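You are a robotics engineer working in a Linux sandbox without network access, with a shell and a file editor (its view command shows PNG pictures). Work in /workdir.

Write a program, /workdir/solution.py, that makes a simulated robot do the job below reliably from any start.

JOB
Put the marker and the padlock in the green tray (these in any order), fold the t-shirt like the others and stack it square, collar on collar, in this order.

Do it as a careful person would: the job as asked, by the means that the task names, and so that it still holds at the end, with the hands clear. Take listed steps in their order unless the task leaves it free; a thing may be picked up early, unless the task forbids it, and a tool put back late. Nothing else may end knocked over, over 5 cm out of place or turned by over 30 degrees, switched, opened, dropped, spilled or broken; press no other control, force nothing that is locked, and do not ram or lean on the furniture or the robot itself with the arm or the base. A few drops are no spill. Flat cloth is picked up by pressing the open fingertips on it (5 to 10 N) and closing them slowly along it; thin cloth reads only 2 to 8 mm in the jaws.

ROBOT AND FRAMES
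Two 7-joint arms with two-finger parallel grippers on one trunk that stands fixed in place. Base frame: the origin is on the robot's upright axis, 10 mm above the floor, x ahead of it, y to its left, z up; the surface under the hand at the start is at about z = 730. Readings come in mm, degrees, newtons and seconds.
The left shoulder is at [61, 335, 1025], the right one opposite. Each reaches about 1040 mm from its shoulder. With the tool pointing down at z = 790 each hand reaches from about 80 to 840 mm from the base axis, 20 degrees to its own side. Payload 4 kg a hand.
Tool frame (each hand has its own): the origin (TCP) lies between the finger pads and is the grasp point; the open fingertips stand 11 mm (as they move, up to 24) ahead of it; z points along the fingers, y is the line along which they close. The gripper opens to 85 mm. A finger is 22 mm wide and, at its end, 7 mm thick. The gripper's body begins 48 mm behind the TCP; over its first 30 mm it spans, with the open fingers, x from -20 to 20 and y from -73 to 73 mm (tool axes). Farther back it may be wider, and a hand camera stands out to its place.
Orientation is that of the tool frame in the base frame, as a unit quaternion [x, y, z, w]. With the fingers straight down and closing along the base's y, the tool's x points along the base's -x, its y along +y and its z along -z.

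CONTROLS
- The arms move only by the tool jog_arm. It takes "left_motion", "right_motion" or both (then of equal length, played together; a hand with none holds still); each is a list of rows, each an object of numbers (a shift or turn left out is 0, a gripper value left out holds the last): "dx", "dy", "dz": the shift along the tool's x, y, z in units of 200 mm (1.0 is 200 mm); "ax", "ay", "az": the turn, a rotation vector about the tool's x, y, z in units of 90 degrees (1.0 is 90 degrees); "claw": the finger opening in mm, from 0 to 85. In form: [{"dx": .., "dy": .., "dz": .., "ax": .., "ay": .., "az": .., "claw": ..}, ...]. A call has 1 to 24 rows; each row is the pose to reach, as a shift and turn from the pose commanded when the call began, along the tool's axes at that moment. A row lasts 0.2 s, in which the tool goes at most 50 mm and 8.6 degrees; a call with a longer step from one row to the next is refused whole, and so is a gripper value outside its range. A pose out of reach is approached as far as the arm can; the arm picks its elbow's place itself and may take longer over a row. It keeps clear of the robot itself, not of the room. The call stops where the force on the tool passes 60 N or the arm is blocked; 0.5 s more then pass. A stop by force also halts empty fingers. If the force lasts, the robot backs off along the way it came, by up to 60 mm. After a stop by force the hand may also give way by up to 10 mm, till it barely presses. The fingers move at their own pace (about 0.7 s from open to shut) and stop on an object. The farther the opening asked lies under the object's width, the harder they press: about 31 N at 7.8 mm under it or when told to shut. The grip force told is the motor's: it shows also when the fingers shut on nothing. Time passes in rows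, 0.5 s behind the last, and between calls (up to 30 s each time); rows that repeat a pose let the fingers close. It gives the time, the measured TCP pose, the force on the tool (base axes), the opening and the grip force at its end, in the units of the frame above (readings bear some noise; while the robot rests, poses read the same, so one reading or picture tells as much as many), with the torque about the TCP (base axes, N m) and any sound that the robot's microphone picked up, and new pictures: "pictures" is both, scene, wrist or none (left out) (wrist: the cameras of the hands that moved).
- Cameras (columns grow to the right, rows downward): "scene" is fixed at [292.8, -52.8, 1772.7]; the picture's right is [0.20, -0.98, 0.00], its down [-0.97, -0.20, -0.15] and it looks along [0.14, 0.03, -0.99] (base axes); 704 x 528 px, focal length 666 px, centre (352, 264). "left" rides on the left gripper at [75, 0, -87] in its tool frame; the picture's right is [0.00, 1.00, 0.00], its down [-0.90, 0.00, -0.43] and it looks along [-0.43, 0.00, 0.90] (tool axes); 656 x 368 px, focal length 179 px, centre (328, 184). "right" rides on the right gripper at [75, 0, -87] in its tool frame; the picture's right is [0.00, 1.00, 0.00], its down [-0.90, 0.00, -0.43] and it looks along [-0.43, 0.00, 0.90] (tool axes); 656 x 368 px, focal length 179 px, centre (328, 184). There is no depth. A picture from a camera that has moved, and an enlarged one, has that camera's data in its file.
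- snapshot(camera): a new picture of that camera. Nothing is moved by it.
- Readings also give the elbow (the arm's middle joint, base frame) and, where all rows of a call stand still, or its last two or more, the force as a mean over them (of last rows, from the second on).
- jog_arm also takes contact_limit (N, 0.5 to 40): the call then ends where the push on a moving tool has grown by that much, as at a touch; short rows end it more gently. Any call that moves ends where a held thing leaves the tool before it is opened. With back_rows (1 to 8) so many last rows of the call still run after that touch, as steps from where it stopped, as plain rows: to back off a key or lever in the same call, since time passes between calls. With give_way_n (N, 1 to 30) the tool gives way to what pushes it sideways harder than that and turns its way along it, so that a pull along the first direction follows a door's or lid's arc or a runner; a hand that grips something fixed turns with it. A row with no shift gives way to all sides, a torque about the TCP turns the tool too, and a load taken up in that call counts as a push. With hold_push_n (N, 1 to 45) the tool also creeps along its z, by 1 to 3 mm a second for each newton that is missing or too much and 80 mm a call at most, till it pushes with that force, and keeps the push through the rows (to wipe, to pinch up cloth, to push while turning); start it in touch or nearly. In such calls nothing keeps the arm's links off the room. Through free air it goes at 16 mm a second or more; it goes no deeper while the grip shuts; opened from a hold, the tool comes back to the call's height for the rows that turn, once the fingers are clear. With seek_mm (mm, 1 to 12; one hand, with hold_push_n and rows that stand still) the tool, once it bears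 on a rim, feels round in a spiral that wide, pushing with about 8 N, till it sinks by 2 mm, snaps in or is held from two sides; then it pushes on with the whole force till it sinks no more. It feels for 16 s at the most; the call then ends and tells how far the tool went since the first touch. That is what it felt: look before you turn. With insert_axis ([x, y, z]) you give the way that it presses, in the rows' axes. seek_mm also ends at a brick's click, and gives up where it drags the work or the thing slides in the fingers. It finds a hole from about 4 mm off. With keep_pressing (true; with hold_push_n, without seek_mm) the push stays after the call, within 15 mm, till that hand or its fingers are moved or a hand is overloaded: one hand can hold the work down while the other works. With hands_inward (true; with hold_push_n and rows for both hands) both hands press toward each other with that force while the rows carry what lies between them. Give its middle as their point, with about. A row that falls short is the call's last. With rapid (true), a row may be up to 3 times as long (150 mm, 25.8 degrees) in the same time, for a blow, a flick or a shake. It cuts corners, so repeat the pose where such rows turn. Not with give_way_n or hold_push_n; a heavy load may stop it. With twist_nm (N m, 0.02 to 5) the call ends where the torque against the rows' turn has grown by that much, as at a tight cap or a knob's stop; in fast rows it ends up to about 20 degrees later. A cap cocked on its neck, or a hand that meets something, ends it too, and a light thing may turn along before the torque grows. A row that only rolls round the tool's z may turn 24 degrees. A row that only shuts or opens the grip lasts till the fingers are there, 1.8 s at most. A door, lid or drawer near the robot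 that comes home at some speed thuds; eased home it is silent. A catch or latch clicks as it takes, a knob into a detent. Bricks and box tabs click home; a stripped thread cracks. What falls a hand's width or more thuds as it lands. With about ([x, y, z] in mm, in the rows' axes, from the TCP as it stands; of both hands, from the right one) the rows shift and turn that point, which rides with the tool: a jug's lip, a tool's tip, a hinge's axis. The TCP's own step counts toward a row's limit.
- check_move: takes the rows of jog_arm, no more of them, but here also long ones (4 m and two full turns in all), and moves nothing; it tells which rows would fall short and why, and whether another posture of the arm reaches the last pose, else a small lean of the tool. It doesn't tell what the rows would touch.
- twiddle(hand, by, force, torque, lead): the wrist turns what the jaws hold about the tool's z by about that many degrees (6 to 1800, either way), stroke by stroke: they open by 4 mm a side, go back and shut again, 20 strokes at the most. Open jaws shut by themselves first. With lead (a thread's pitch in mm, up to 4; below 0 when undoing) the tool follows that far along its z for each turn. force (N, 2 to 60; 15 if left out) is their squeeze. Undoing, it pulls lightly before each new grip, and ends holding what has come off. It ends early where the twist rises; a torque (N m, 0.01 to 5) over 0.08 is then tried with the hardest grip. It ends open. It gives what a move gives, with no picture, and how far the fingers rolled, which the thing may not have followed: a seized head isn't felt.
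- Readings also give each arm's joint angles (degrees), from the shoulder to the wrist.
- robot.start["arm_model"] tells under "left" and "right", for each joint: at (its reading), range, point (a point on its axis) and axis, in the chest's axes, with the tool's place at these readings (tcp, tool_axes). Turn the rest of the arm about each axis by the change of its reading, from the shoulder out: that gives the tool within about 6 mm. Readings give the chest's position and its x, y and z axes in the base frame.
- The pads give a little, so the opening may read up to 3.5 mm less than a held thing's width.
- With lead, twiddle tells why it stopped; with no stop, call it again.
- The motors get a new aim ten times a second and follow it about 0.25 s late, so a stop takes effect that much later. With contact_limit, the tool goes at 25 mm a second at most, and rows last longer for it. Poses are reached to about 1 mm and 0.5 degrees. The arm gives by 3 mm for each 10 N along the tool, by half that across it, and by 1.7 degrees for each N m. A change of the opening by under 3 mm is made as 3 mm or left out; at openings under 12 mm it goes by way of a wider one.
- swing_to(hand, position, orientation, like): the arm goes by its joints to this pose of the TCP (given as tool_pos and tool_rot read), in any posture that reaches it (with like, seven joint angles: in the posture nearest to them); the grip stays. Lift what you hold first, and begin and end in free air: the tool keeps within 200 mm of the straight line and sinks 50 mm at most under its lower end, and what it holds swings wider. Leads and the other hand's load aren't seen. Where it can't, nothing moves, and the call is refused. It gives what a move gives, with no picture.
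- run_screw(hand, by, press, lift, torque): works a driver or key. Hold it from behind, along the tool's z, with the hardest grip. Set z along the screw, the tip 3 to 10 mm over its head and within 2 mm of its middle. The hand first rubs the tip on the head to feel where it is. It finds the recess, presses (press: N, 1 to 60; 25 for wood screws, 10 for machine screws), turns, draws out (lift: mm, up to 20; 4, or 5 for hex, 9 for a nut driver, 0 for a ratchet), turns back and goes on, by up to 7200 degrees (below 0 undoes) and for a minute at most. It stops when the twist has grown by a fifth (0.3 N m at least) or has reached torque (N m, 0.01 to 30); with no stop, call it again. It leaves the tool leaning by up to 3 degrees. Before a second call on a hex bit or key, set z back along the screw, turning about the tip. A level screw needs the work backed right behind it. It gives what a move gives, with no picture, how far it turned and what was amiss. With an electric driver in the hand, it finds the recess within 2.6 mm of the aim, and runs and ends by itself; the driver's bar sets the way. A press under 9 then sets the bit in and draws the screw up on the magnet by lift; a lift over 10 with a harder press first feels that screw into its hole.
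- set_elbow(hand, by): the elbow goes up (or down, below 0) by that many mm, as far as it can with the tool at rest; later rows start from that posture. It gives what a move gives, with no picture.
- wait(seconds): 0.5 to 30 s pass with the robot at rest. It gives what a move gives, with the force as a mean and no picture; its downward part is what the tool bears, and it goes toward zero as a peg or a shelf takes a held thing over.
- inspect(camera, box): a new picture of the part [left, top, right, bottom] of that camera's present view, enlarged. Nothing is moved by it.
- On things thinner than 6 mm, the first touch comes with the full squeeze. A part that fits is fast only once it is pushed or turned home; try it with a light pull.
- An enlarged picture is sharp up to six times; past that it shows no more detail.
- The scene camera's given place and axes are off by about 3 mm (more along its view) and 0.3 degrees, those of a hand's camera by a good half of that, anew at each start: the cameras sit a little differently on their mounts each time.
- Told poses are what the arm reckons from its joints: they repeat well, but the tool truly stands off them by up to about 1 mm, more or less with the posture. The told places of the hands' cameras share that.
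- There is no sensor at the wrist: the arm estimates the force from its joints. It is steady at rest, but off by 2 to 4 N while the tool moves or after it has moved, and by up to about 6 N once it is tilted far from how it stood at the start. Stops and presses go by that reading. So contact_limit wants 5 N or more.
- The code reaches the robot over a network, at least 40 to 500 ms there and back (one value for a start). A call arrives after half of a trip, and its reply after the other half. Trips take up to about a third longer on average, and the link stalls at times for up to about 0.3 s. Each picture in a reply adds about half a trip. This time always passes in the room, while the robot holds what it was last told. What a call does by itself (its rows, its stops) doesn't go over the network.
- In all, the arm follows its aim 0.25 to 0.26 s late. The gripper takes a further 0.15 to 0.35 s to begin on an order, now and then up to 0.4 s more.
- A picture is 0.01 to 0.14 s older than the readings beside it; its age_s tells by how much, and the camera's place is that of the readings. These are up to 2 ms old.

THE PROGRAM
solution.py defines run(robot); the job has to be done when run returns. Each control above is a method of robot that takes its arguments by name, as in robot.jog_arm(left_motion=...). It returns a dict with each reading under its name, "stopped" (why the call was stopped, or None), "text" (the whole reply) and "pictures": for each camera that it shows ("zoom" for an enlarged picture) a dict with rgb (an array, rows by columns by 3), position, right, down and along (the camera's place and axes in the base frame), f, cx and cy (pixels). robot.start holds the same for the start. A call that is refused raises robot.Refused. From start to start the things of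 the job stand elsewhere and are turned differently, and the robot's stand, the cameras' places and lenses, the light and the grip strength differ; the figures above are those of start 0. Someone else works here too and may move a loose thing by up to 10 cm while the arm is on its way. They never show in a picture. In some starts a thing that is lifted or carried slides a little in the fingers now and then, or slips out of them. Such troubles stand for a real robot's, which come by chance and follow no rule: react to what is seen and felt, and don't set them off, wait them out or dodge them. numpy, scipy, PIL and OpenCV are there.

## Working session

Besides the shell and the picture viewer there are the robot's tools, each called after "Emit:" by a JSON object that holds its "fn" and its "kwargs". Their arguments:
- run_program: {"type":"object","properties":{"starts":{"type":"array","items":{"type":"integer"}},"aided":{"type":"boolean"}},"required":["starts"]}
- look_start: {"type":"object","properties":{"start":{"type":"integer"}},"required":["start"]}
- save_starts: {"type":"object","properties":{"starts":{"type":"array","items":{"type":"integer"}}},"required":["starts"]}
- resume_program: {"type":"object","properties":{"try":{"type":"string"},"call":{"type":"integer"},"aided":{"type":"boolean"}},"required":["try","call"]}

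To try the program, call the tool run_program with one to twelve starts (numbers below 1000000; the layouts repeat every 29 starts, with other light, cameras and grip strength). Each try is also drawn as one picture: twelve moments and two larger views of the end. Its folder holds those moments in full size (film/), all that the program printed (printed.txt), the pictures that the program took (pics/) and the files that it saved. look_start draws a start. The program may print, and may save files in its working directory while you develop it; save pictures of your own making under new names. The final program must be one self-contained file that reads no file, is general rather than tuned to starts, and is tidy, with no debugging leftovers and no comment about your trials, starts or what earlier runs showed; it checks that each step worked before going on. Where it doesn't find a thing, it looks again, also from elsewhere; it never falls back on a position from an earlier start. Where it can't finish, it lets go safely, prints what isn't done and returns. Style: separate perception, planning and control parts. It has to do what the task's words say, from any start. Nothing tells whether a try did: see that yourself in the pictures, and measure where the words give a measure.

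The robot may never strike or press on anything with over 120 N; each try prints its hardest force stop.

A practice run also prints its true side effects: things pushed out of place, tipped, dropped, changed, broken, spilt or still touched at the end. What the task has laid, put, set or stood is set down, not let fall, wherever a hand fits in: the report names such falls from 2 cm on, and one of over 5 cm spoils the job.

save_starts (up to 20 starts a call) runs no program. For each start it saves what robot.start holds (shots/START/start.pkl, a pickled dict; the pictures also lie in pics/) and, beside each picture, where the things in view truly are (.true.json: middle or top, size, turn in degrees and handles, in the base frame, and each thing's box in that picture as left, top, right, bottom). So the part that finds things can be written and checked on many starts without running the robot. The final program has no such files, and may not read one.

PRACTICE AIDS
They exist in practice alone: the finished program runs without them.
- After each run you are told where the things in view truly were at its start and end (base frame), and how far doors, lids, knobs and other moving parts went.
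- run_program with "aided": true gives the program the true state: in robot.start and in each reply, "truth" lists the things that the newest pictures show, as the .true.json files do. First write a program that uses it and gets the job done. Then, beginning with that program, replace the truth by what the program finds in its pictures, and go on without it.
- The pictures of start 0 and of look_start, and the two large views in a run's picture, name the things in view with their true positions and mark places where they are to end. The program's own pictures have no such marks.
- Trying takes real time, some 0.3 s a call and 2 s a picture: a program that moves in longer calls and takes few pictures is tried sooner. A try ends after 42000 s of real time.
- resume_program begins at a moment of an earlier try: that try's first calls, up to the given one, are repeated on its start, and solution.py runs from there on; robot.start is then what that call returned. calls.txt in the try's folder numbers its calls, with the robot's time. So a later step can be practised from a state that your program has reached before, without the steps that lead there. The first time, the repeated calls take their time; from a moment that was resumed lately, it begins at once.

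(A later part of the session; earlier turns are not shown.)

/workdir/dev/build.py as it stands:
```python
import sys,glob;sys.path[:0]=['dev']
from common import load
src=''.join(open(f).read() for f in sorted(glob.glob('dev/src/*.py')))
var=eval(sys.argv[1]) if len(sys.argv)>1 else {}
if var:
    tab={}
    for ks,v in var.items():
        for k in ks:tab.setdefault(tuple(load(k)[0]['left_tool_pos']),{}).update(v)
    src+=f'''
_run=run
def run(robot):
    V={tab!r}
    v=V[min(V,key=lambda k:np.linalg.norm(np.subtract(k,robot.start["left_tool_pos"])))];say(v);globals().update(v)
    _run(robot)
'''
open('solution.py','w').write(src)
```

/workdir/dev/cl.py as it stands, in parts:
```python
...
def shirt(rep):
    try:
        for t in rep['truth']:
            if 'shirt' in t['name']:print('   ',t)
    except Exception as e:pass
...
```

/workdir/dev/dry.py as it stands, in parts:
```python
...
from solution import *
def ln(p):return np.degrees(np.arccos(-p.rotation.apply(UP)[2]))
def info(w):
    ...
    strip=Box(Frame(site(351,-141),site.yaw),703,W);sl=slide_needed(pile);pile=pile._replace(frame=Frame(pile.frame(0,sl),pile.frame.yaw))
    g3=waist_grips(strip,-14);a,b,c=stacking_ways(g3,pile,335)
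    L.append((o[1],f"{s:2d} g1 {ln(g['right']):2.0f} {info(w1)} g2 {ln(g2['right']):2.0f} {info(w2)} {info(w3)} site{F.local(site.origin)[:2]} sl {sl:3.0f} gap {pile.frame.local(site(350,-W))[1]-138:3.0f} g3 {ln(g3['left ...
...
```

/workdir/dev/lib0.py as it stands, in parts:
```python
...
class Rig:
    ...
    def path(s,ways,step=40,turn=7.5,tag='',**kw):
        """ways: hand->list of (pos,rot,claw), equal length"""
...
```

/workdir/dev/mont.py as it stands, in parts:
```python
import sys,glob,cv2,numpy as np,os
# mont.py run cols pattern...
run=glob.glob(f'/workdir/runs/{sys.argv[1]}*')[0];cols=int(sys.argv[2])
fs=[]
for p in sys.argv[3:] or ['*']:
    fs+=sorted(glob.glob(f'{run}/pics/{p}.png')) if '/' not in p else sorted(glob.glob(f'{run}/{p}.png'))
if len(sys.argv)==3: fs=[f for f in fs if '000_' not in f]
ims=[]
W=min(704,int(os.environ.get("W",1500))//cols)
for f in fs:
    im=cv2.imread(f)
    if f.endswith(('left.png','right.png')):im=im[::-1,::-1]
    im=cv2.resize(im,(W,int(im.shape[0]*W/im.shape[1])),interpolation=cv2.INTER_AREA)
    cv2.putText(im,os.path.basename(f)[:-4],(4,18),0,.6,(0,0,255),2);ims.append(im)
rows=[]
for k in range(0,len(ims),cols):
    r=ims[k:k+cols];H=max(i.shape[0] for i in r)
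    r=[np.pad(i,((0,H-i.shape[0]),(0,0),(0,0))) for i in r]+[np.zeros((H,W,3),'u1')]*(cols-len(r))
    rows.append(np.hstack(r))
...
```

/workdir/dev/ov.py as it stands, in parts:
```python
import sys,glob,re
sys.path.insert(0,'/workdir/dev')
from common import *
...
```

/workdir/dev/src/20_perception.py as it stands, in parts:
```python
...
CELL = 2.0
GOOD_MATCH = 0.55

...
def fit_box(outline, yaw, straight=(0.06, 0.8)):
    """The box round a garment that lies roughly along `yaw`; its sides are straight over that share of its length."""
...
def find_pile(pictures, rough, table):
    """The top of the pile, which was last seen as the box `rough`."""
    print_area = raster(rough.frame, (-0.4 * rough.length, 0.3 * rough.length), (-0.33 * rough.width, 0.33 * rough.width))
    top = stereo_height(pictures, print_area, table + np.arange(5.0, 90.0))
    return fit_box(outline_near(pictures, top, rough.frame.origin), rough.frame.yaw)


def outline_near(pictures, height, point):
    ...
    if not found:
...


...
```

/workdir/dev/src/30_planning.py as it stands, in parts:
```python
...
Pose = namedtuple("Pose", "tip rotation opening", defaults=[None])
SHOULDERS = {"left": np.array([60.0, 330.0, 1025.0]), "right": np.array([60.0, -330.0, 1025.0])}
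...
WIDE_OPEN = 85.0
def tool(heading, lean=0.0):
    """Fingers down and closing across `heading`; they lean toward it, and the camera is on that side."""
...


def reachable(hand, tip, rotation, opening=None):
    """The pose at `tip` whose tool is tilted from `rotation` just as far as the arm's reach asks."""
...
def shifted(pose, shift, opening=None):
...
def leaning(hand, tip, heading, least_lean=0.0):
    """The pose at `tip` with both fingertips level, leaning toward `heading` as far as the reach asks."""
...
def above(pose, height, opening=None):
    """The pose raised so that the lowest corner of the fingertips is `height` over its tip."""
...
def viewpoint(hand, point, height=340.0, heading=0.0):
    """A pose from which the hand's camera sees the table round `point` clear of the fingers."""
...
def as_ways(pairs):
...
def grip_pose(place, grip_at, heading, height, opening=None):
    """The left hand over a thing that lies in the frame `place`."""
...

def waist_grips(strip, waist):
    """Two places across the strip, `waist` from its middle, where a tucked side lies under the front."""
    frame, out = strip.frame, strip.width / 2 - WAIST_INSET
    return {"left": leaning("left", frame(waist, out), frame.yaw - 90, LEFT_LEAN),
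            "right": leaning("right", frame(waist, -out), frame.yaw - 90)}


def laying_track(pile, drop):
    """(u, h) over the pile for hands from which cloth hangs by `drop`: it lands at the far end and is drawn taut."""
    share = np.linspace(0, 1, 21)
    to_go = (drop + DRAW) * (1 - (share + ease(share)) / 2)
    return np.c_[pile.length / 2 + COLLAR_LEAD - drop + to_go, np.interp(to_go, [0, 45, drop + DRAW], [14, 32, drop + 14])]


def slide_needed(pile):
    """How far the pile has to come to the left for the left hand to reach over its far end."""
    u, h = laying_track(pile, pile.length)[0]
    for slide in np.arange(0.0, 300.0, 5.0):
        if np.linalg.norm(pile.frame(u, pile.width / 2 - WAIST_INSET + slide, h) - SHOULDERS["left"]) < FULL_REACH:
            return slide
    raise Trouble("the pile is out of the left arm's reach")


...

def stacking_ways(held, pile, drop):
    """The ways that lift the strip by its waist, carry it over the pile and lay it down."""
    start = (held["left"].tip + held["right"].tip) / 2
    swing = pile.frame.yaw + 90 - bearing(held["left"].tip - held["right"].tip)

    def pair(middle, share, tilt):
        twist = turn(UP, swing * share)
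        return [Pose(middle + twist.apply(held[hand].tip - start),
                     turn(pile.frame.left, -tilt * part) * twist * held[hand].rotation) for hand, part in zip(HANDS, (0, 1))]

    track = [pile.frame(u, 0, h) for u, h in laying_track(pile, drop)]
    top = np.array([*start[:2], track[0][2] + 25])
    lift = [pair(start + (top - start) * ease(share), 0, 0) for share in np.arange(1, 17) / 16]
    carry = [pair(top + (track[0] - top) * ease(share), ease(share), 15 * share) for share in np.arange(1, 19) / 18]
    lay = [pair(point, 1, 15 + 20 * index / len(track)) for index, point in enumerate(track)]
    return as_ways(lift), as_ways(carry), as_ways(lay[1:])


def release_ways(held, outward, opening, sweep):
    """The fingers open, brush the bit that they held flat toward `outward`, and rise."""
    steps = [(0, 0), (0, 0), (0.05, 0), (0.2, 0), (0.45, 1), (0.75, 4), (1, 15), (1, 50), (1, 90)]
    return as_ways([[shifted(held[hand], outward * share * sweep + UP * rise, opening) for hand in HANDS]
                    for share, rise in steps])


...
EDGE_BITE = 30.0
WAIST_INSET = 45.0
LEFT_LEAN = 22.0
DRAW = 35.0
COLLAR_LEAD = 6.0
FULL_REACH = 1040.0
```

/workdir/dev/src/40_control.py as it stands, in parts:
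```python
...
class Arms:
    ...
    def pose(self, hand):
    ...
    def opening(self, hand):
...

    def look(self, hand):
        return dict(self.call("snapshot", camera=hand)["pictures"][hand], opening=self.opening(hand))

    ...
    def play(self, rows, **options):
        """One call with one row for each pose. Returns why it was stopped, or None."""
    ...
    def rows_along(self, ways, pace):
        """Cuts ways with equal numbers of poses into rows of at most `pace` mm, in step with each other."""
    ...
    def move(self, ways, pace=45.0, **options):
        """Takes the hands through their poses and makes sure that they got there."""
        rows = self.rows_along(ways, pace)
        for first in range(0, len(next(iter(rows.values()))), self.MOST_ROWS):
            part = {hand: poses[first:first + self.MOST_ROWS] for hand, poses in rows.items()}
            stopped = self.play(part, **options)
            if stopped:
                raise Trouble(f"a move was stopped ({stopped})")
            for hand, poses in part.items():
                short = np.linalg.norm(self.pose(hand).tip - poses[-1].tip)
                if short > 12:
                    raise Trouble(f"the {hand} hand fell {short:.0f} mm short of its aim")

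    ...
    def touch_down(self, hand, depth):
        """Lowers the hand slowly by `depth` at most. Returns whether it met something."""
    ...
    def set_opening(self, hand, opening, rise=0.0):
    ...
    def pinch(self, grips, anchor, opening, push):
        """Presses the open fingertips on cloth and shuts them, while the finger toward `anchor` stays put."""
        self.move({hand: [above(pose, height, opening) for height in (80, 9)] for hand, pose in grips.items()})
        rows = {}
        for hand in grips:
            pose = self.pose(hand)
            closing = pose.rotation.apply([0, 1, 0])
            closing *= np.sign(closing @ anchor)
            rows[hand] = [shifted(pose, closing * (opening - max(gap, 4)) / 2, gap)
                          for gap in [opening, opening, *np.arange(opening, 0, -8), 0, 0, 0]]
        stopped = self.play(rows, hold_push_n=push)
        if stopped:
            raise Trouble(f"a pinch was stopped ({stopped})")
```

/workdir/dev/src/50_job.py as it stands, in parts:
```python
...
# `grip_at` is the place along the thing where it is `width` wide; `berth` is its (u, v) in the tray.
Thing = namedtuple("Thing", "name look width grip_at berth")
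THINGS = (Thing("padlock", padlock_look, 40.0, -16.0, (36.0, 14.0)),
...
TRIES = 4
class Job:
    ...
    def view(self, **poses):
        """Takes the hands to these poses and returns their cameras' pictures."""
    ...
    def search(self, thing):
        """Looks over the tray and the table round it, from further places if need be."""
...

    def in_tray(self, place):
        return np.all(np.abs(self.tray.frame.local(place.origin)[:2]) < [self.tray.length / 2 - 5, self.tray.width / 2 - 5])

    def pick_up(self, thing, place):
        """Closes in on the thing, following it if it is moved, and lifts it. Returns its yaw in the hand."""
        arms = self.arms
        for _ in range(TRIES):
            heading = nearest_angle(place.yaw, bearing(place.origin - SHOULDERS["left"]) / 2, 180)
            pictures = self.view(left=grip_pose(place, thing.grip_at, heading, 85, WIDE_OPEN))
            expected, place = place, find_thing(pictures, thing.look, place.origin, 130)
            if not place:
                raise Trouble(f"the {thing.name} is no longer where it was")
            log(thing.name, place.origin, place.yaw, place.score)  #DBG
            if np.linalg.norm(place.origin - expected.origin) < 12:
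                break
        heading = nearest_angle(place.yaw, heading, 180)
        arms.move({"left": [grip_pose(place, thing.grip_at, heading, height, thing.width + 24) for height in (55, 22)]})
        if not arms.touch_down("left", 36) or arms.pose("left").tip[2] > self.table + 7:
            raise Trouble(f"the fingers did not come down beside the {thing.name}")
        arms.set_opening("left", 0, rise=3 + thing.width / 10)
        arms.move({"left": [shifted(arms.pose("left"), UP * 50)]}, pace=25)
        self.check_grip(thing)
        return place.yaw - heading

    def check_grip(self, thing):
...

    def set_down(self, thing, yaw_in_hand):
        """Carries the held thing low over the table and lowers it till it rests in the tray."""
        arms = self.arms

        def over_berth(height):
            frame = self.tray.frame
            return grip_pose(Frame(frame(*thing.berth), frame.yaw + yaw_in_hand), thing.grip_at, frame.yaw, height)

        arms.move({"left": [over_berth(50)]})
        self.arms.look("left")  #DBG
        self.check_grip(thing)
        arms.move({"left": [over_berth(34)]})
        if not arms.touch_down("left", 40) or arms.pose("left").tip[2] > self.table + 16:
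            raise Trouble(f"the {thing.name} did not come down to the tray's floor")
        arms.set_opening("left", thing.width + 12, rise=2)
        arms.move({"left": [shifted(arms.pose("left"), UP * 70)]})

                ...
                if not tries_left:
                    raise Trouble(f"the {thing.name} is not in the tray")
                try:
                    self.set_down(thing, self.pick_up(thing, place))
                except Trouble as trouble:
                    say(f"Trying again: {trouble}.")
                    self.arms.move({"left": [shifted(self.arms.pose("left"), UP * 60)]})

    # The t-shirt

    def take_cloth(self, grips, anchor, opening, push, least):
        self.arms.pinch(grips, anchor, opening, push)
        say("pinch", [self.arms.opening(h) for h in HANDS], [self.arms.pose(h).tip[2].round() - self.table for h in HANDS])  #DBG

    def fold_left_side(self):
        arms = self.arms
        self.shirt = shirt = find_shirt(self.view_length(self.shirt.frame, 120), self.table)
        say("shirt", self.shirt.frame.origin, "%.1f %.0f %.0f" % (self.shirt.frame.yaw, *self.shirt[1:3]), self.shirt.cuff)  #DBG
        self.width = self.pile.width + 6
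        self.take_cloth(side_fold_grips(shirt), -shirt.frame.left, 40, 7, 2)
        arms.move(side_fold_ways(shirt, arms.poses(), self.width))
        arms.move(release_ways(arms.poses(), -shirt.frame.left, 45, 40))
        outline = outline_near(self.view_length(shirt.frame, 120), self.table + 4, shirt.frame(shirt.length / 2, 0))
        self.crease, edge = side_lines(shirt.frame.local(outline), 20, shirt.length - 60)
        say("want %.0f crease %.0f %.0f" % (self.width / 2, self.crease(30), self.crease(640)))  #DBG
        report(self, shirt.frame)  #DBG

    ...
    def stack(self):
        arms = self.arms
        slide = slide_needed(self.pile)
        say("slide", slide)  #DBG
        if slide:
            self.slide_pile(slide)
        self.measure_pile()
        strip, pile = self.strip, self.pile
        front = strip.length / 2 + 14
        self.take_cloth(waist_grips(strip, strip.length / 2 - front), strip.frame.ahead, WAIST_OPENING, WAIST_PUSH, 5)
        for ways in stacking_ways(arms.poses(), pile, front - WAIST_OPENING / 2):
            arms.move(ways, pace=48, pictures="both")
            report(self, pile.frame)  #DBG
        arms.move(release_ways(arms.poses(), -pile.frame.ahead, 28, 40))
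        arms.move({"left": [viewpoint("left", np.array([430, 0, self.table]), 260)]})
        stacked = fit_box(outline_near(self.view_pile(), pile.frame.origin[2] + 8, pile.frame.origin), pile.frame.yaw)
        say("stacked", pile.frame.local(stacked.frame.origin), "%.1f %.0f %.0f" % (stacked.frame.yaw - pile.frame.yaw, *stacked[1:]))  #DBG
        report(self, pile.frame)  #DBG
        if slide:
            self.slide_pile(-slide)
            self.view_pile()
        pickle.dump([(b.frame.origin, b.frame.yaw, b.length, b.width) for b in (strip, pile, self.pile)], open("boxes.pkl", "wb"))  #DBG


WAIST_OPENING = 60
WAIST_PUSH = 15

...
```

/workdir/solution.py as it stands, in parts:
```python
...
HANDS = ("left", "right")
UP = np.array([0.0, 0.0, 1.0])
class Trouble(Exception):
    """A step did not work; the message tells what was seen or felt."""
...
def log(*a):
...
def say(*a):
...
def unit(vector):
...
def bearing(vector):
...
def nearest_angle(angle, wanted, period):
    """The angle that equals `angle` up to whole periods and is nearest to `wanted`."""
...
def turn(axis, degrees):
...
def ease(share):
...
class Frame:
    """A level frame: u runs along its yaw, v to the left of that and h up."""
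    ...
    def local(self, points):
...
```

View /workdir/out/o.png

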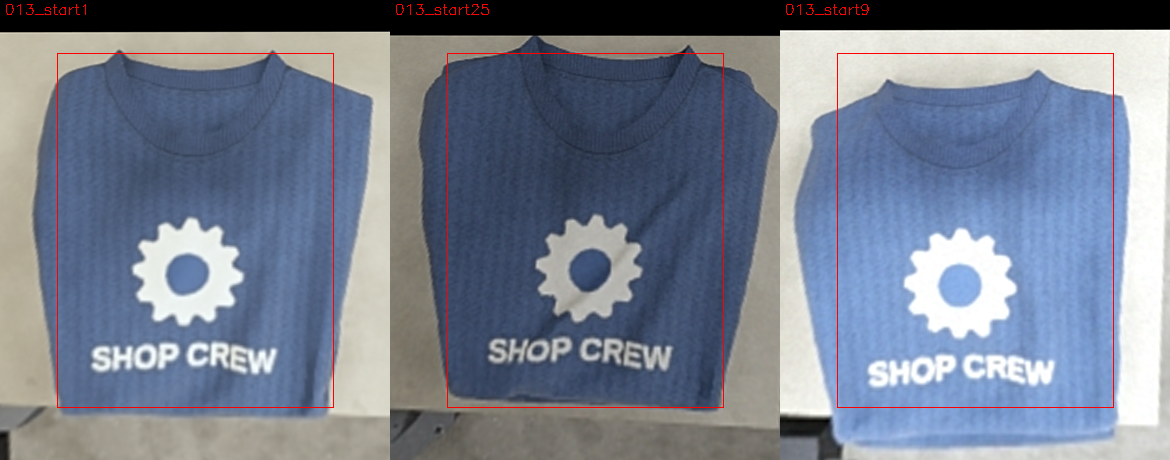

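```bash
cd /workdir; f(){ echo "== $1"; grep -v "taken\|look\|    ! stopped" runs/013_start$1/log.txt | tail -n $2 | head -n $3 | sed 's/  */ /g; s/stopped in row \([0-9]*\)[^[]*\([lr]\[\)/STOP\1 \2/' | cut -c1-230; }; f 21 4 4; f 3 4 4; f 20 5 5; f 10 12 12; f 2 4 3; f 9 14 14; grep -h "^[0-9]* pinch<" runs/013_start{7,24,18,12,2}/log.txt | grep fold_left| sed 's/ q\[[^]]*\]//g; s/  */ /g'
```

```text
== 21
77 pinch<take_cloth<stack 13 t=163.9 wall 1106 l[597. -41. 739.] F[-2. -1. 20.] w8.6 q[ -1. 74. -61. 71. 48. 52. 42.] r[ 582. -218. 736.] F[-1. 1. 18.] w6.8 q[ 26. 51. 24. 89. -26. 45. -86.]
pinch [8.6, 6.8] [np.float64(6.5), np.float64(3.5)]
78 move<stack 16 t=168.7 wall 1237 l[ 600. -41. 1119.] F[-0. 0. -0.] w8.6 q[ 12. 52. -68. 26. 36. 100. 50.] r[ 583. -218. 1118.] F[ 1. 0. -3.] w6.8 q[ 24. 34. 31. 44. -17. 105. -98.]
Not done: the left hand fell 16 mm short of its aim.
== 3
80 pinch<take_cloth<stack 15 t=155.9 wall 1041 l[ 697. -143. 749.] F[ 1. 2. 12.] w12.4 q[ 28. 87. -25. 3. 5. 81. 69.] r[ 675. -330. 746.] F[-4. 0. 13.] w14.1 q[ 2. 57. 3. 67. -3. 55. -95.]
pinch [12.4, 14.1] [np.float64(10.5), np.float64(7.5)]
81 move<stack 16 t=160.1 wall 1151 l[ 699. -148. 1132.] F[-0. 0. 0.] w11.5 q[ 22. 50. -27. 25. 2. 72. 59.] r[ 676. -328. 1132.] F[-1. 0. -2.] w12.4 q[ 2. 40. 6. 28. -4. 103. -95.]
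Not done: the left hand fell 13 mm short of its aim.
== 20
58 move<pinch<take_cloth<turn_over 10 t=118.8 wall 514 l[276. 35. 740.] F[-0. -0. -1.] w40.2 q[ 47. 37. -8. 121. 12. 23. -63.] r[885. -3. 745.] F[ 4. -3. -2.] w40.2 q[ 22. 77. -11. 32. 28. 40. -28.]
59 pinch<take_cloth<turn_over 10 t=121.6 wall 601 l[277. 17. 735.] F[1. 2. 6.] w3.5 q[ 50. 38. -8. 119. 12. 24. -64.] r[901. -15. 740.] F[-3. -0. 7.] w3.1 q[ 21. 80. -12. 27. 27. 41. -25.]
pinch [3.5, 3.1] [np.float64(4.5), np.float64(9.5)]
60 move<turn_over 14 t=125.1 wall 712 l[ 277. 120. 1015.] F[ 3. 0. -2.] w3.5 q[ 33. 1. -11. 107. -0. 72. -40.] r[ 902. 76. 1009.] F[ 2. -1. -5.] w3.1 q[ 27. 62. -10. 28. 26. 43. -29.]
Not done: the right hand fell 14 mm short of its aim.
== 10
18 move<view<pick_up<put_things_in_tray 12 t=39.1 wall 33 l[343. 437. 817.] F[ 1. -1. -1.] w85.3 q[ 8. 22. 37. 130. -24. 34. -45.]
padlock [347. 424. 732.] 272.0 0.6843441724777222
20 move<pick_up<put_things_in_tray 2 t=42.1 wall 36 l[346. 439. 755.] F[ 1. 1. -1.] w64.5 q[ -2. 32. 25. 133. -37. 22. -33.]
21 touch_down<pick_up<put_things_in_tray 18 t=46.5 wall 39 STOP17 l[346. 439. 726.] F[2. 1. 1.] w64.5 q[ -8. 36. 18. 134. -42. 16. -29.]
22 set_opening<pick_up<put_things_in_tray 4 t=48.9 wall 41 l[347. 439. 734.] F[ 1. 1. -1.] w39.9 q[ -7. 35. 19. 134. -41. 17. -29.]
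23 move<pick_up<put_things_in_tray 3 t=50.5 wall 43 l[347. 439. 783.] F[ 2. 0. -4.] w39.9 q[ 2. 28. 31. 132. -31. 28. -38.]
24 move<set_down<put_things_in_tray 23 t=55.8 wall 49 l[508. 287. 782.] F[ 2. 1. -2.] w39.9 q[ 49. 85. 104. 106. -81. 102. -175.]
Trying again: the left hand fell 59 mm short of its aim.
25 move<put_things_in_tray 2 t=57.1 wall 51 l[508. 287. 842.] F[ 1. 0. -4.] w39.9 q[ 48. 81. 111. 103. -76. 108. -175.]
26 move<view<search<put_things_in_tray 16 t=59.0 wall 53 l[506. 288. 847.] F[ 1. 0. -2.] w85.3 q[ 45. 87. 119. 103. -80. 117. -176.]
 ! heard: thud
Not done: the left hand fell 247 mm short of its aim.
== 2
81 move<slide_pile<stack 20 t=145.0 wall 929 r[ 592. -918. 745.] F[0. 2. 1.] w64.3 q[-48. 76. -1. 26. 1. 66. -37.]
82 move<slide_pile<stack 19 t=150.0 wall 937 r[ 573. -699. 746.] F[-1. -1. 12.] w65.6 q[-36. 59. 0. 62. -0. 58. -48.]
83 move<slide_pile<stack 4 t=151.3 wall 938 STOP4 r[ 571. -715. 816.] F[-2. 3. -2.] w63.7 q[-37. 56. 1. 55. -0. 69. -47.]
== 9
90 pinch<take_cloth<stack 13 t=179.5 wall 1178 l[613. -44. 745.] F[-4. 1. 11.] w7.5 q[ 6. 67. -42. 65. 23. 50. 60.] r[ 589. -233. 742.] F[ 2. 3. 12.] w7.5 q[ 26. 51. 28. 88. -30. 48. -84.]
pinch [7.5, 7.5] [np.float64(11.5), np.float64(8.5)]
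91 move<stack 16 t=184.2 wall 1306 l[ 614. -45. 1128.] F[-2. 0. -2.] w7.5 q[ 14. 47. -45. 27. 14. 94. 58.] r[ 589. -233. 1129.] F[3. 1. 0.] w7.5 q[ 23. 36. 34. 40. -20. 109. -97.]
 TRUE [215. 584. 42.] [193. 420. 56.] [205. 477. 134.] [233. 508. 108.] neck [248. 495. 44.] top 389.5 {'lies_open': 0.08}
92 move<stack 18 t=190.0 wall 1438 l[ 609. -539. 1114.] F[-0. -0. -1.] w7.2 q[ 52. 68. -23. 27. 28. 7. 14.] r[ 610. -731. 1108.] F[ 2. 1. -2.] w7.2 q[-34. 44. 30. 29. -34. 95. -43.]
 TRUE [224. 46. 32.] [207. -79. 34.] [201. -13. 114.] [243. 12. 102.] neck [267. 10. 38.] top 376.5 {'lies_open': 0.08}
93 move<stack 20 t=195.2 wall 1572 l[ 248. -549. 792.] F[1. 1. 9.] w7.2 q[ 72. 77. -27. 25. 26. 47. 5.] r[ 248. -738. 784.] F[4. 3. 7.] w8.5 q[-78. 42. 18. 114. -66. 52. 59.]
 TRUE [139. 87. 12.] [148. -90. 14.] [ 73. -19. 20.] [101. 12. 28.] neck [168. 15. 8.] top 50.5 {'lies_open': 0.29}
94 move<stack 9 t=200.3 wall 1665 l[ 203. -548. 872.] F[-2. 1. 1.] w27.9 q[ 74. 70. -26. 26. 25. 52. 2.] r[ 207. -738. 870.] F[ 2. 2. -2.] w27.6 q[-79. 32. 23. 111. -54. 62. 48.]
95 move<stack 14 t=204.1 wall 1667 l[399. 1. 994.] F[-1. 0. -1.] w85.2 q[ 39. 24. -7. 82. 3. 74. -47.]
96 move<view<view_pile<stack 12 t=208.1 wall 1670 r[ 361. -528. 1075.] F[3. 1. 0.] w85.2 q[-31. 7. 2. 90. 0. 84. 34.]
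98 move<view<view_pile<stack 4 t=210.9 wall 1673 r[ 363. -688. 1076.] F[2. 2. 0.] w85.2 q[-44. 21. 9. 70. -3. 89. 53.]
stacked [-31. 7. 8.] 3.9 372 307
 TRUE [116. 89. 12.] [126. -88. 14.] [ 50. -18. 20.] [79. 13. 28.] neck [145. 16. 8.] top 47.5 {'lies_open': 0.3}
52 pinch<take_cloth<fold_left_side 10 t=110.1 wall 200 l[343. 104. 743.] F[-0. 3. 6.] w0.0 r[849. 267. 752.] F[ 0. -3. 3.] w3.7
52 pinch<take_cloth<fold_left_side 10 t=93.4 wall 211 l[348. 95. 733.] F[ 0. -2. 4.] w0.0 r[863. 171. 740.] F[-2. -0. 6.] w3.5
52 pinch<take_cloth<fold_left_side 10 t=95.0 wall 184 l[358. 1. 737.] F[2. 1. 7.] w4.0 r[871. 78. 744.] F[-2. -2. 1.] w0.0
56 pinch<take_cloth<fold_left_side 10 t=104.4 wall 185 l[347. -2. 734.] F[0. 2. 6.] w5.2 r[838. 157. 740.] F[-1. 0. 6.] w0.0
61 pinch<take_cloth<fold_left_side 10 t=109.0 wall 214 l[ 366. -116. 736.] F[-1. -0. 6.] w1.9 r[853. 65. 740.] F[-4. 1. 7.] w3.2
```

```bash
cd /workdir; ls runs/013_start9/pics | grep png | tail -14 | tr '\n' ' '; W=1800 python dev/mont.py 013_start9 3 $(ls runs/013_start9/pics | grep png | tail -11 | head -9 | sed 's/.png//')
```

```text
107_right.png 109_right.png 112_right.png 115_left.png 115_right.png 115_scene.png 116_left.png 116_right.png 116_scene.png 117_left.png 117_right.png 117_scene.png 122_right.png 124_right.png 
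```

View /workdir/out/m.png

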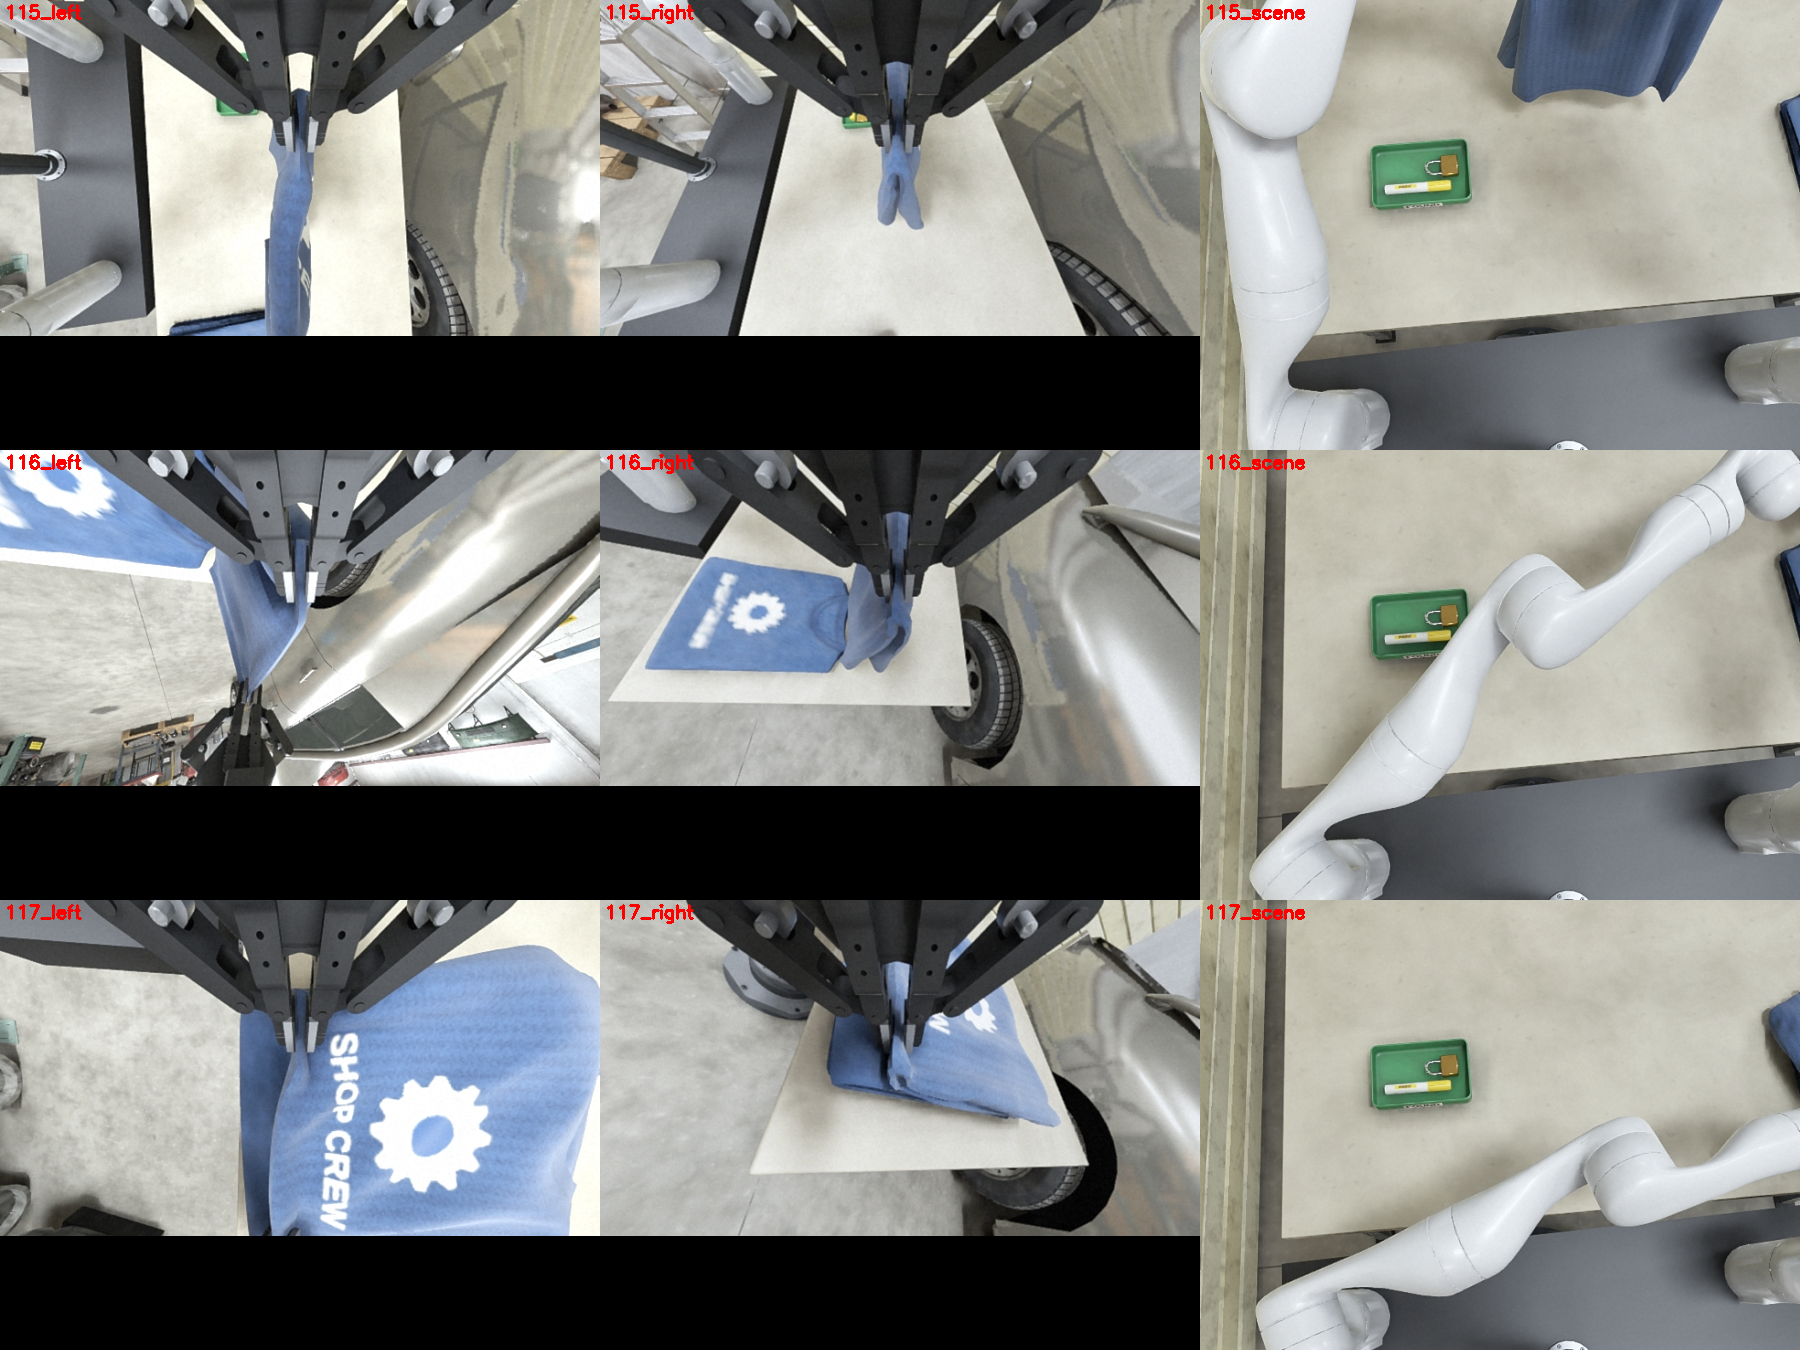

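```bash
cd /workdir; ls runs/013_start1/film; python - <<'E'
import cv2,numpy as np
im=cv2.imread('runs/013_start1/film.png');print(im.shape)
h=im.shape[0];cv2.imwrite('out/m.png',im[int(h*.55):])
E
```

```text
00_0s.png
01_17s.png
02_35s.png
03_47s.png
04_62s.png
05_76s.png
06_96s.png
07_111s.png
08_136s.png
09_154s.png
10_175s.png
11_191s.png
(1000, 1280, 3)
```

View /workdir/out/m.png

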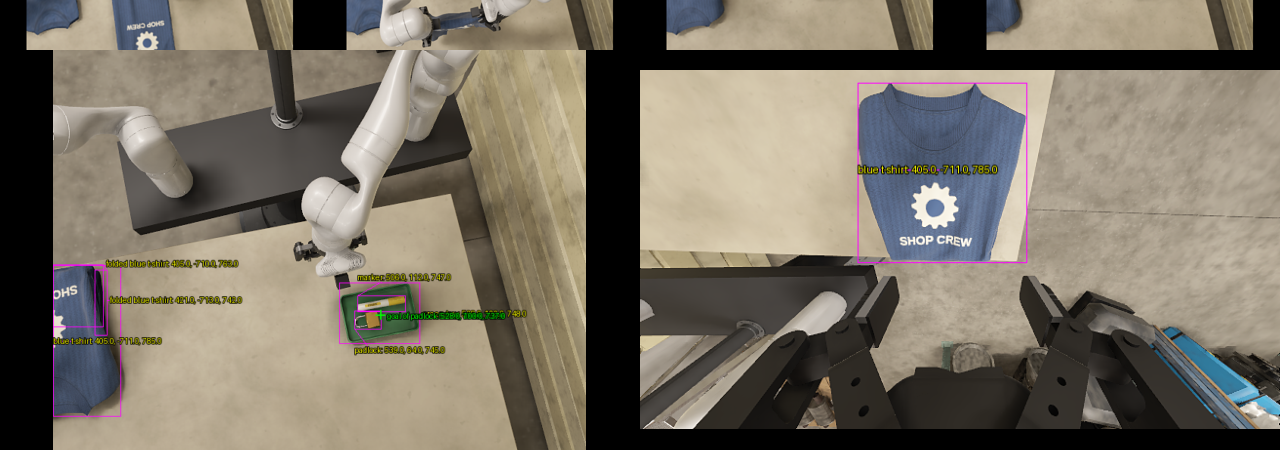

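```bash
cd /workdir; W=1400 python dev/mont.py 012_start2 2 055_left 082_left
```

```text
(no output)
```

View /workdir/out/m.png

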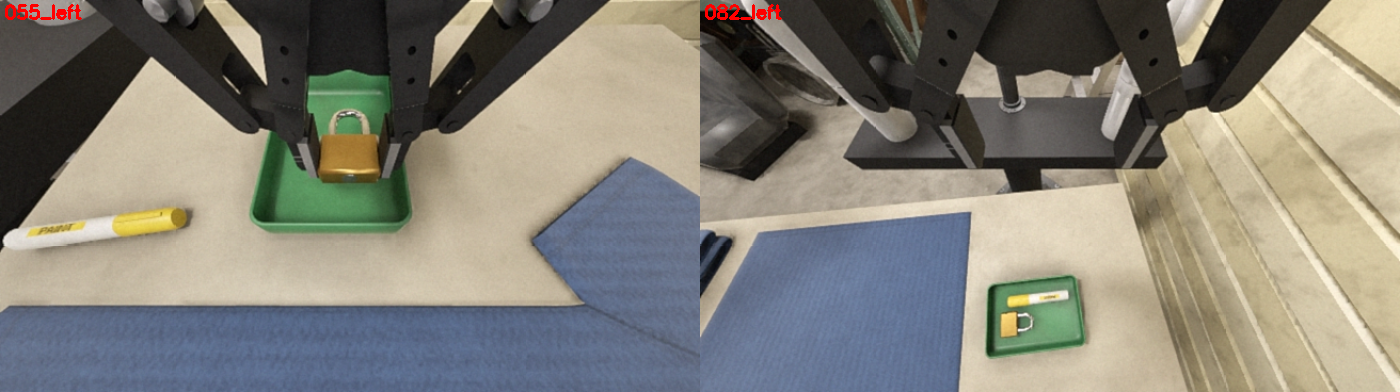

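```bash
cd /workdir; cat > dev/ed.py <<'E'
def edit(name,*pairs):
    p='/workdir/dev/src/'+name;s=open(p).read()
    for x in pairs:
        if len(x)==2:
            assert s.count(x[0])==1,(s.count(x[0]),x[0]);s=s.replace(*x)
        else:
            a=s.index(x[0]);b=s.index(x[1],a) if x[1] else len(s);s=s[:a]+x[2]+s[b:]
    open(p,'w').write(s)
E
python - <<'E'
import sys;sys.path.insert(0,'dev')
from ed import edit
edit('40_control.py',
("for gap in [opening, opening, *np.arange(opening, 0, -8), 0, 0, 0]]","for gap in [*[opening] * 5, *np.arange(opening, 0, -8), 0, 0, 0]]"),
("for height in (80, 9)]","for height in (80, 7)]"),
("""            raise Trouble(f"a pinch was stopped ({stopped})")
""","""            raise Trouble(f"a pinch was stopped ({stopped})")
        self.play({hand: [shifted(self.pose(hand), UP * 14)] for hand in grips})
"""),
("""            if stopped:
                raise Trouble(f"a move was stopped ({stopped})")
""","""            if stopped and "left the tool" in stopped and all(poses[-1].opening for poses in part.values()):
                stopped = self.play(self.rows_along({hand: poses[-1:] for hand, poses in part.items()}, pace))
            if stopped:
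                raise Trouble(f"a move was stopped ({stopped})")
"""),
("short > 12","short > 15"))
edit('30_planning.py',
("def waist_grips","def laying_track",'''def waist_grips(strip, waist):
    """Two places across the strip, `waist` from its middle, where a tucked side lies under the front."""
    frame, half = strip.frame, strip.width / 2
    return {"left": leaning("left", frame(waist, half - INSET[0] + 8), frame.yaw - 90, LEFT_LEAN),
            "right": leaning("right", frame(waist, INSET[1] - half), frame.yaw - 90)}


'''),
("[14, 32, drop + 14]","[12, 32, drop + 14]"),
("pile.width / 2 - WAIST_INSET + slide","pile.width / 2 - INSET[0] + slide"),
("def stacking_ways","def release_ways",'''def stacking_ways(held, strip, pile, drop):
    """The ways that lift the strip by its waist, carry it over the pile and lay it down."""
    clamps = {hand: strip.frame.local(pose.tip - pose.rotation.apply(UP * CLAMP)) for hand, pose in held.items()}
    waist, _, level = np.mean(list(clamps.values()), 0)
    start = strip.frame(waist, 0, level)

    def pair(middle, share, tilt, twist):
        frame, poses = Frame(middle, strip.frame.yaw + (pile.frame.yaw - strip.frame.yaw) * share), []
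        for hand, tilted, inward in zip(HANDS, (0, 1), (-1, 1)):
            rotation = (turn(frame.left, -tilt * tilted) * turn(frame.ahead, TWIST * twist * inward)
                        * turn(UP, frame.yaw - strip.frame.yaw) * held[hand].rotation)
            clamp = frame(0, clamps[hand][1])
            rotation = reachable(hand, clamp + unit(clamp - SHOULDERS[hand]) * CLAMP, rotation).rotation
            poses.append(above(Pose(clamp + rotation.apply(UP * CLAMP), rotation), 0))
        return poses

    track = [pile.frame(u, 0, h + CLAMP) for u, h in laying_track(pile, drop)]
    top = np.array([*start[:2], track[0][2] + 15])
    lift = [pair(start + (top - start) * ease(share), 0, 0, min(2 * share, 1)) for share in np.arange(1, 17) / 16]
    carry = [pair(top + (track[0] - top) * ease(share), ease(share), 20 * share, 1) for share in np.arange(1, 19) / 18]
    lay = [pair(point, 1, 20 + 15 * share, min(2.5 * (1 - share), 1)) for share, point in zip(np.linspace(0, 1, len(track)), track)]
    return as_ways(lift), as_ways(carry), as_ways(lay[1:])


'''),
("steps = [(0, 0), (0, 0), (0.05, 0), (0.2, 0), (0.45, 1), (0.75, 4), (1, 15), (1, 50), (1, 90)]","steps = [(0, 0), (0.05, 0), (0.2, 0), (0.45, 0), (0.75, 2), (1, 10), (1, 50), (1, 90)]"),
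("WAIST_INSET = 45.0","INSET = (60.0, 60.0)\nTWIST = 0.0\nCLAMP = 14.0\nSIDE_SWEEP = (25, 70)"),
("COLLAR_LEAD = 6.0","COLLAR_LEAD = 4.0"),
)
edit('20_perception.py',
("    return fit_box(outline_near(pictures, top, rough.frame.origin), rough.frame.yaw)","""    box = fit_box(outline_near(pictures, top, rough.frame.origin), rough.frame.yaw)
    return box._replace(frame=Frame(box.frame(0, 0, PILE_SWELL), box.frame.yaw))"""),
("GOOD_MATCH = 0.55","GOOD_MATCH = 0.52\nPILE_SWELL = 8.0"))
edit('50_job.py',
('Thing = namedtuple','TRIES','''Thing = namedtuple("Thing", "name look length width grip_at berth")
THINGS = (Thing("padlock", padlock_look, 65.0, 40.0, -16.0, (41.0, 15.0)),
          Thing("marker", marker_look, 120.0, 18.0, 0.0, (-7.0, -23.0)))
'''),
("    def in_tray","    def pick_up",'''    def in_tray(self, thing, place):
        ends = self.tray.frame.local(place(np.array([-0.5, 0.5]) * thing.length, 0))[:, :2]
        return np.all(np.abs(ends) < [self.tray.length / 2, self.tray.width / 2])

'''),
("    def set_down","    # The t-shirt",'''    def set_down(self, thing, place, yaw_in_hand):
        """Carries the held thing low over the table and lowers it till it rests along the frame `place`."""
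        arms = self.arms
        heading = nearest_angle(place.yaw, bearing(arms.pose("left").rotation.apply([1, 0, 0])) / 2 - 20, 180)
        place = Frame(place.origin, heading + yaw_in_hand)
        for height in (50, 34):
            arms.move({"left": [grip_pose(place, thing.grip_at, heading, height)]})
            self.check_grip(thing)
        if not arms.touch_down("left", 42) or arms.pose("left").tip[2] > self.table + 16:
            raise Trouble(f"the {thing.name} did not come to rest flat")
        arms.set_opening("left", thing.width + 12, rise=2)
        arms.move({"left": [shifted(arms.pose("left"), UP * 70)]})

    def move_to_tray(self, thing, place):
        """One attempt. If it fails with the thing still in the hand, the thing is put back."""
        arms, yaw_in_hand = self.arms, 0.0
        try:
            yaw_in_hand = self.pick_up(thing, place)
            self.set_down(thing, Frame(self.tray.frame(*thing.berth), self.tray.frame.yaw), yaw_in_hand)
        except Trouble as trouble:
            say(f"Trying again: {trouble}.")
            hand = arms.pose("left")
            arms.move({"left": [shifted(hand, UP * max(self.table + 50 - hand.tip[2], 0))]})
            if arms.holds_something("left"):
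                arms.move({"left": [reachable("left", place(0, 0, height), hand.rotation) for height in (50, 36)]})
                arms.touch_down("left", 44)
                arms.set_opening("left", min(arms.opening("left") + 14, WIDE_OPEN), rise=2)
                arms.move({"left": [shifted(arms.pose("left"), UP * 70)]})

    def put_things_in_tray(self):
        for thing in THINGS:
            for tries_left in range(TRIES + 1, -1, -1):
                place = self.search(thing)
                if self.in_tray(thing, place):
                    break
                if not tries_left:
                    raise Trouble(f"the {thing.name} is not in the tray")
                self.move_to_tray(thing, place)

'''),
("self.table + 7:","self.table + 8:"),
("self.width = self.pile.width + 6","self.width = self.pile.width - 4"),
("-shirt.frame.left, 45, 40))","-shirt.frame.left, *SIDE_SWEEP))"),
("stacking_ways(arms.poses(), pile,","stacking_ways(arms.poses(), strip, pile,"),
(', pictures="both")',', pictures="wrist")'),
("[self.arms.pose(h).tip[2].round() - self.table for h in HANDS]","np.array([self.arms.pose(h).tip[2] - self.table for h in HANDS])"),
("        pickle.dump(",'''        arms.move({"right": [reachable("right", self.pile.frame(0, 300, 200), tool(self.pile.frame.yaw - 90, 30))]})  #DBG
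        self.view(right=reachable("right", self.pile.frame(0, 300, 20), tool(self.pile.frame.yaw - 90, 60)))  #DBG
        pickle.dump('''),
("viewpoint(\"left\", np.array([430, 0, self.table]), 260)","viewpoint(\"left\", np.array([430, 250, self.table]), 260)"),
("WAIST_OPENING = 60\nWAIST_PUSH = 15","WAIST_OPENING = 64\nWAIST_PUSH = 10"),
)
import re
p='dev/src/50_job.py';s=open(p).read()
s=re.sub(r'say\("(pile|table|shirt|slide)"',r'log("\1"',s);open(p,'w').write(s)
E
python - <<'E'
import sys;sys.path.insert(0,'/workdir/dev')
from ed import edit
edit('40_control.py',("    def look(",'''    def holds_something(self, hand):
        return self.opening(hand) > 1 and self.readings[f"{hand}_finger_force"] > 10

    def look('''))
E
sed -i 's/stacking_ways(g3,pile/stacking_ways(g3,strip,pile/; s/np.arccos(-p.rotation.apply(UP)\[2\])/np.arccos(min(1,-p.rotation.apply(UP)[2]))/' dev/dry.py
python dev/build.py; sed -i 's/^TWIST = 0.0/TWIST = 35/' solution.py; python dev/dry.py | cut -c1-3,100- | sed -n '1~5p'
python dev/build.py "{(2,21):dict(INSET=(60,60)),(3,20):dict(INSET=(60,80)),(18,7):dict(INSET=(78,78)),(25,10):dict(INSET=(45,45),TWIST=35),(12,9):dict(INSET=(60,60),TWIST=35),(1,24):dict(INSET=(75,75),TWIST=35),(2,3,18,25,12,1):dict(SIDE_SWEEP=(25,50))}"
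```

```text
 2  77 g3 22  0 16: 795,58/ 674,36 18:1041,88/ 768,50 20:1034,30/ 757,35
 4 182 g3 22  0 16: 738,57/ 648,35 18:1042,89/ 705,46 20:1034,27/ 694,35
12 162 g3 22  0 16: 741,57/ 664,35 18:1039,87/ 749,48 20:1032,29/ 738,35
16 157 g3 22  0 16: 727,57/ 649,35 18:1038,87/ 762,50 20:1031,31/ 751,35
21 213 g3 22  0 16: 672,57/ 588,35 18:1011,78/ 652,43 20:1004,27/ 641,35
24 189 g3 22  0 16: 733,57/ 648,35 18:1023,82/ 671,43 20:1015,22/ 660,35
```

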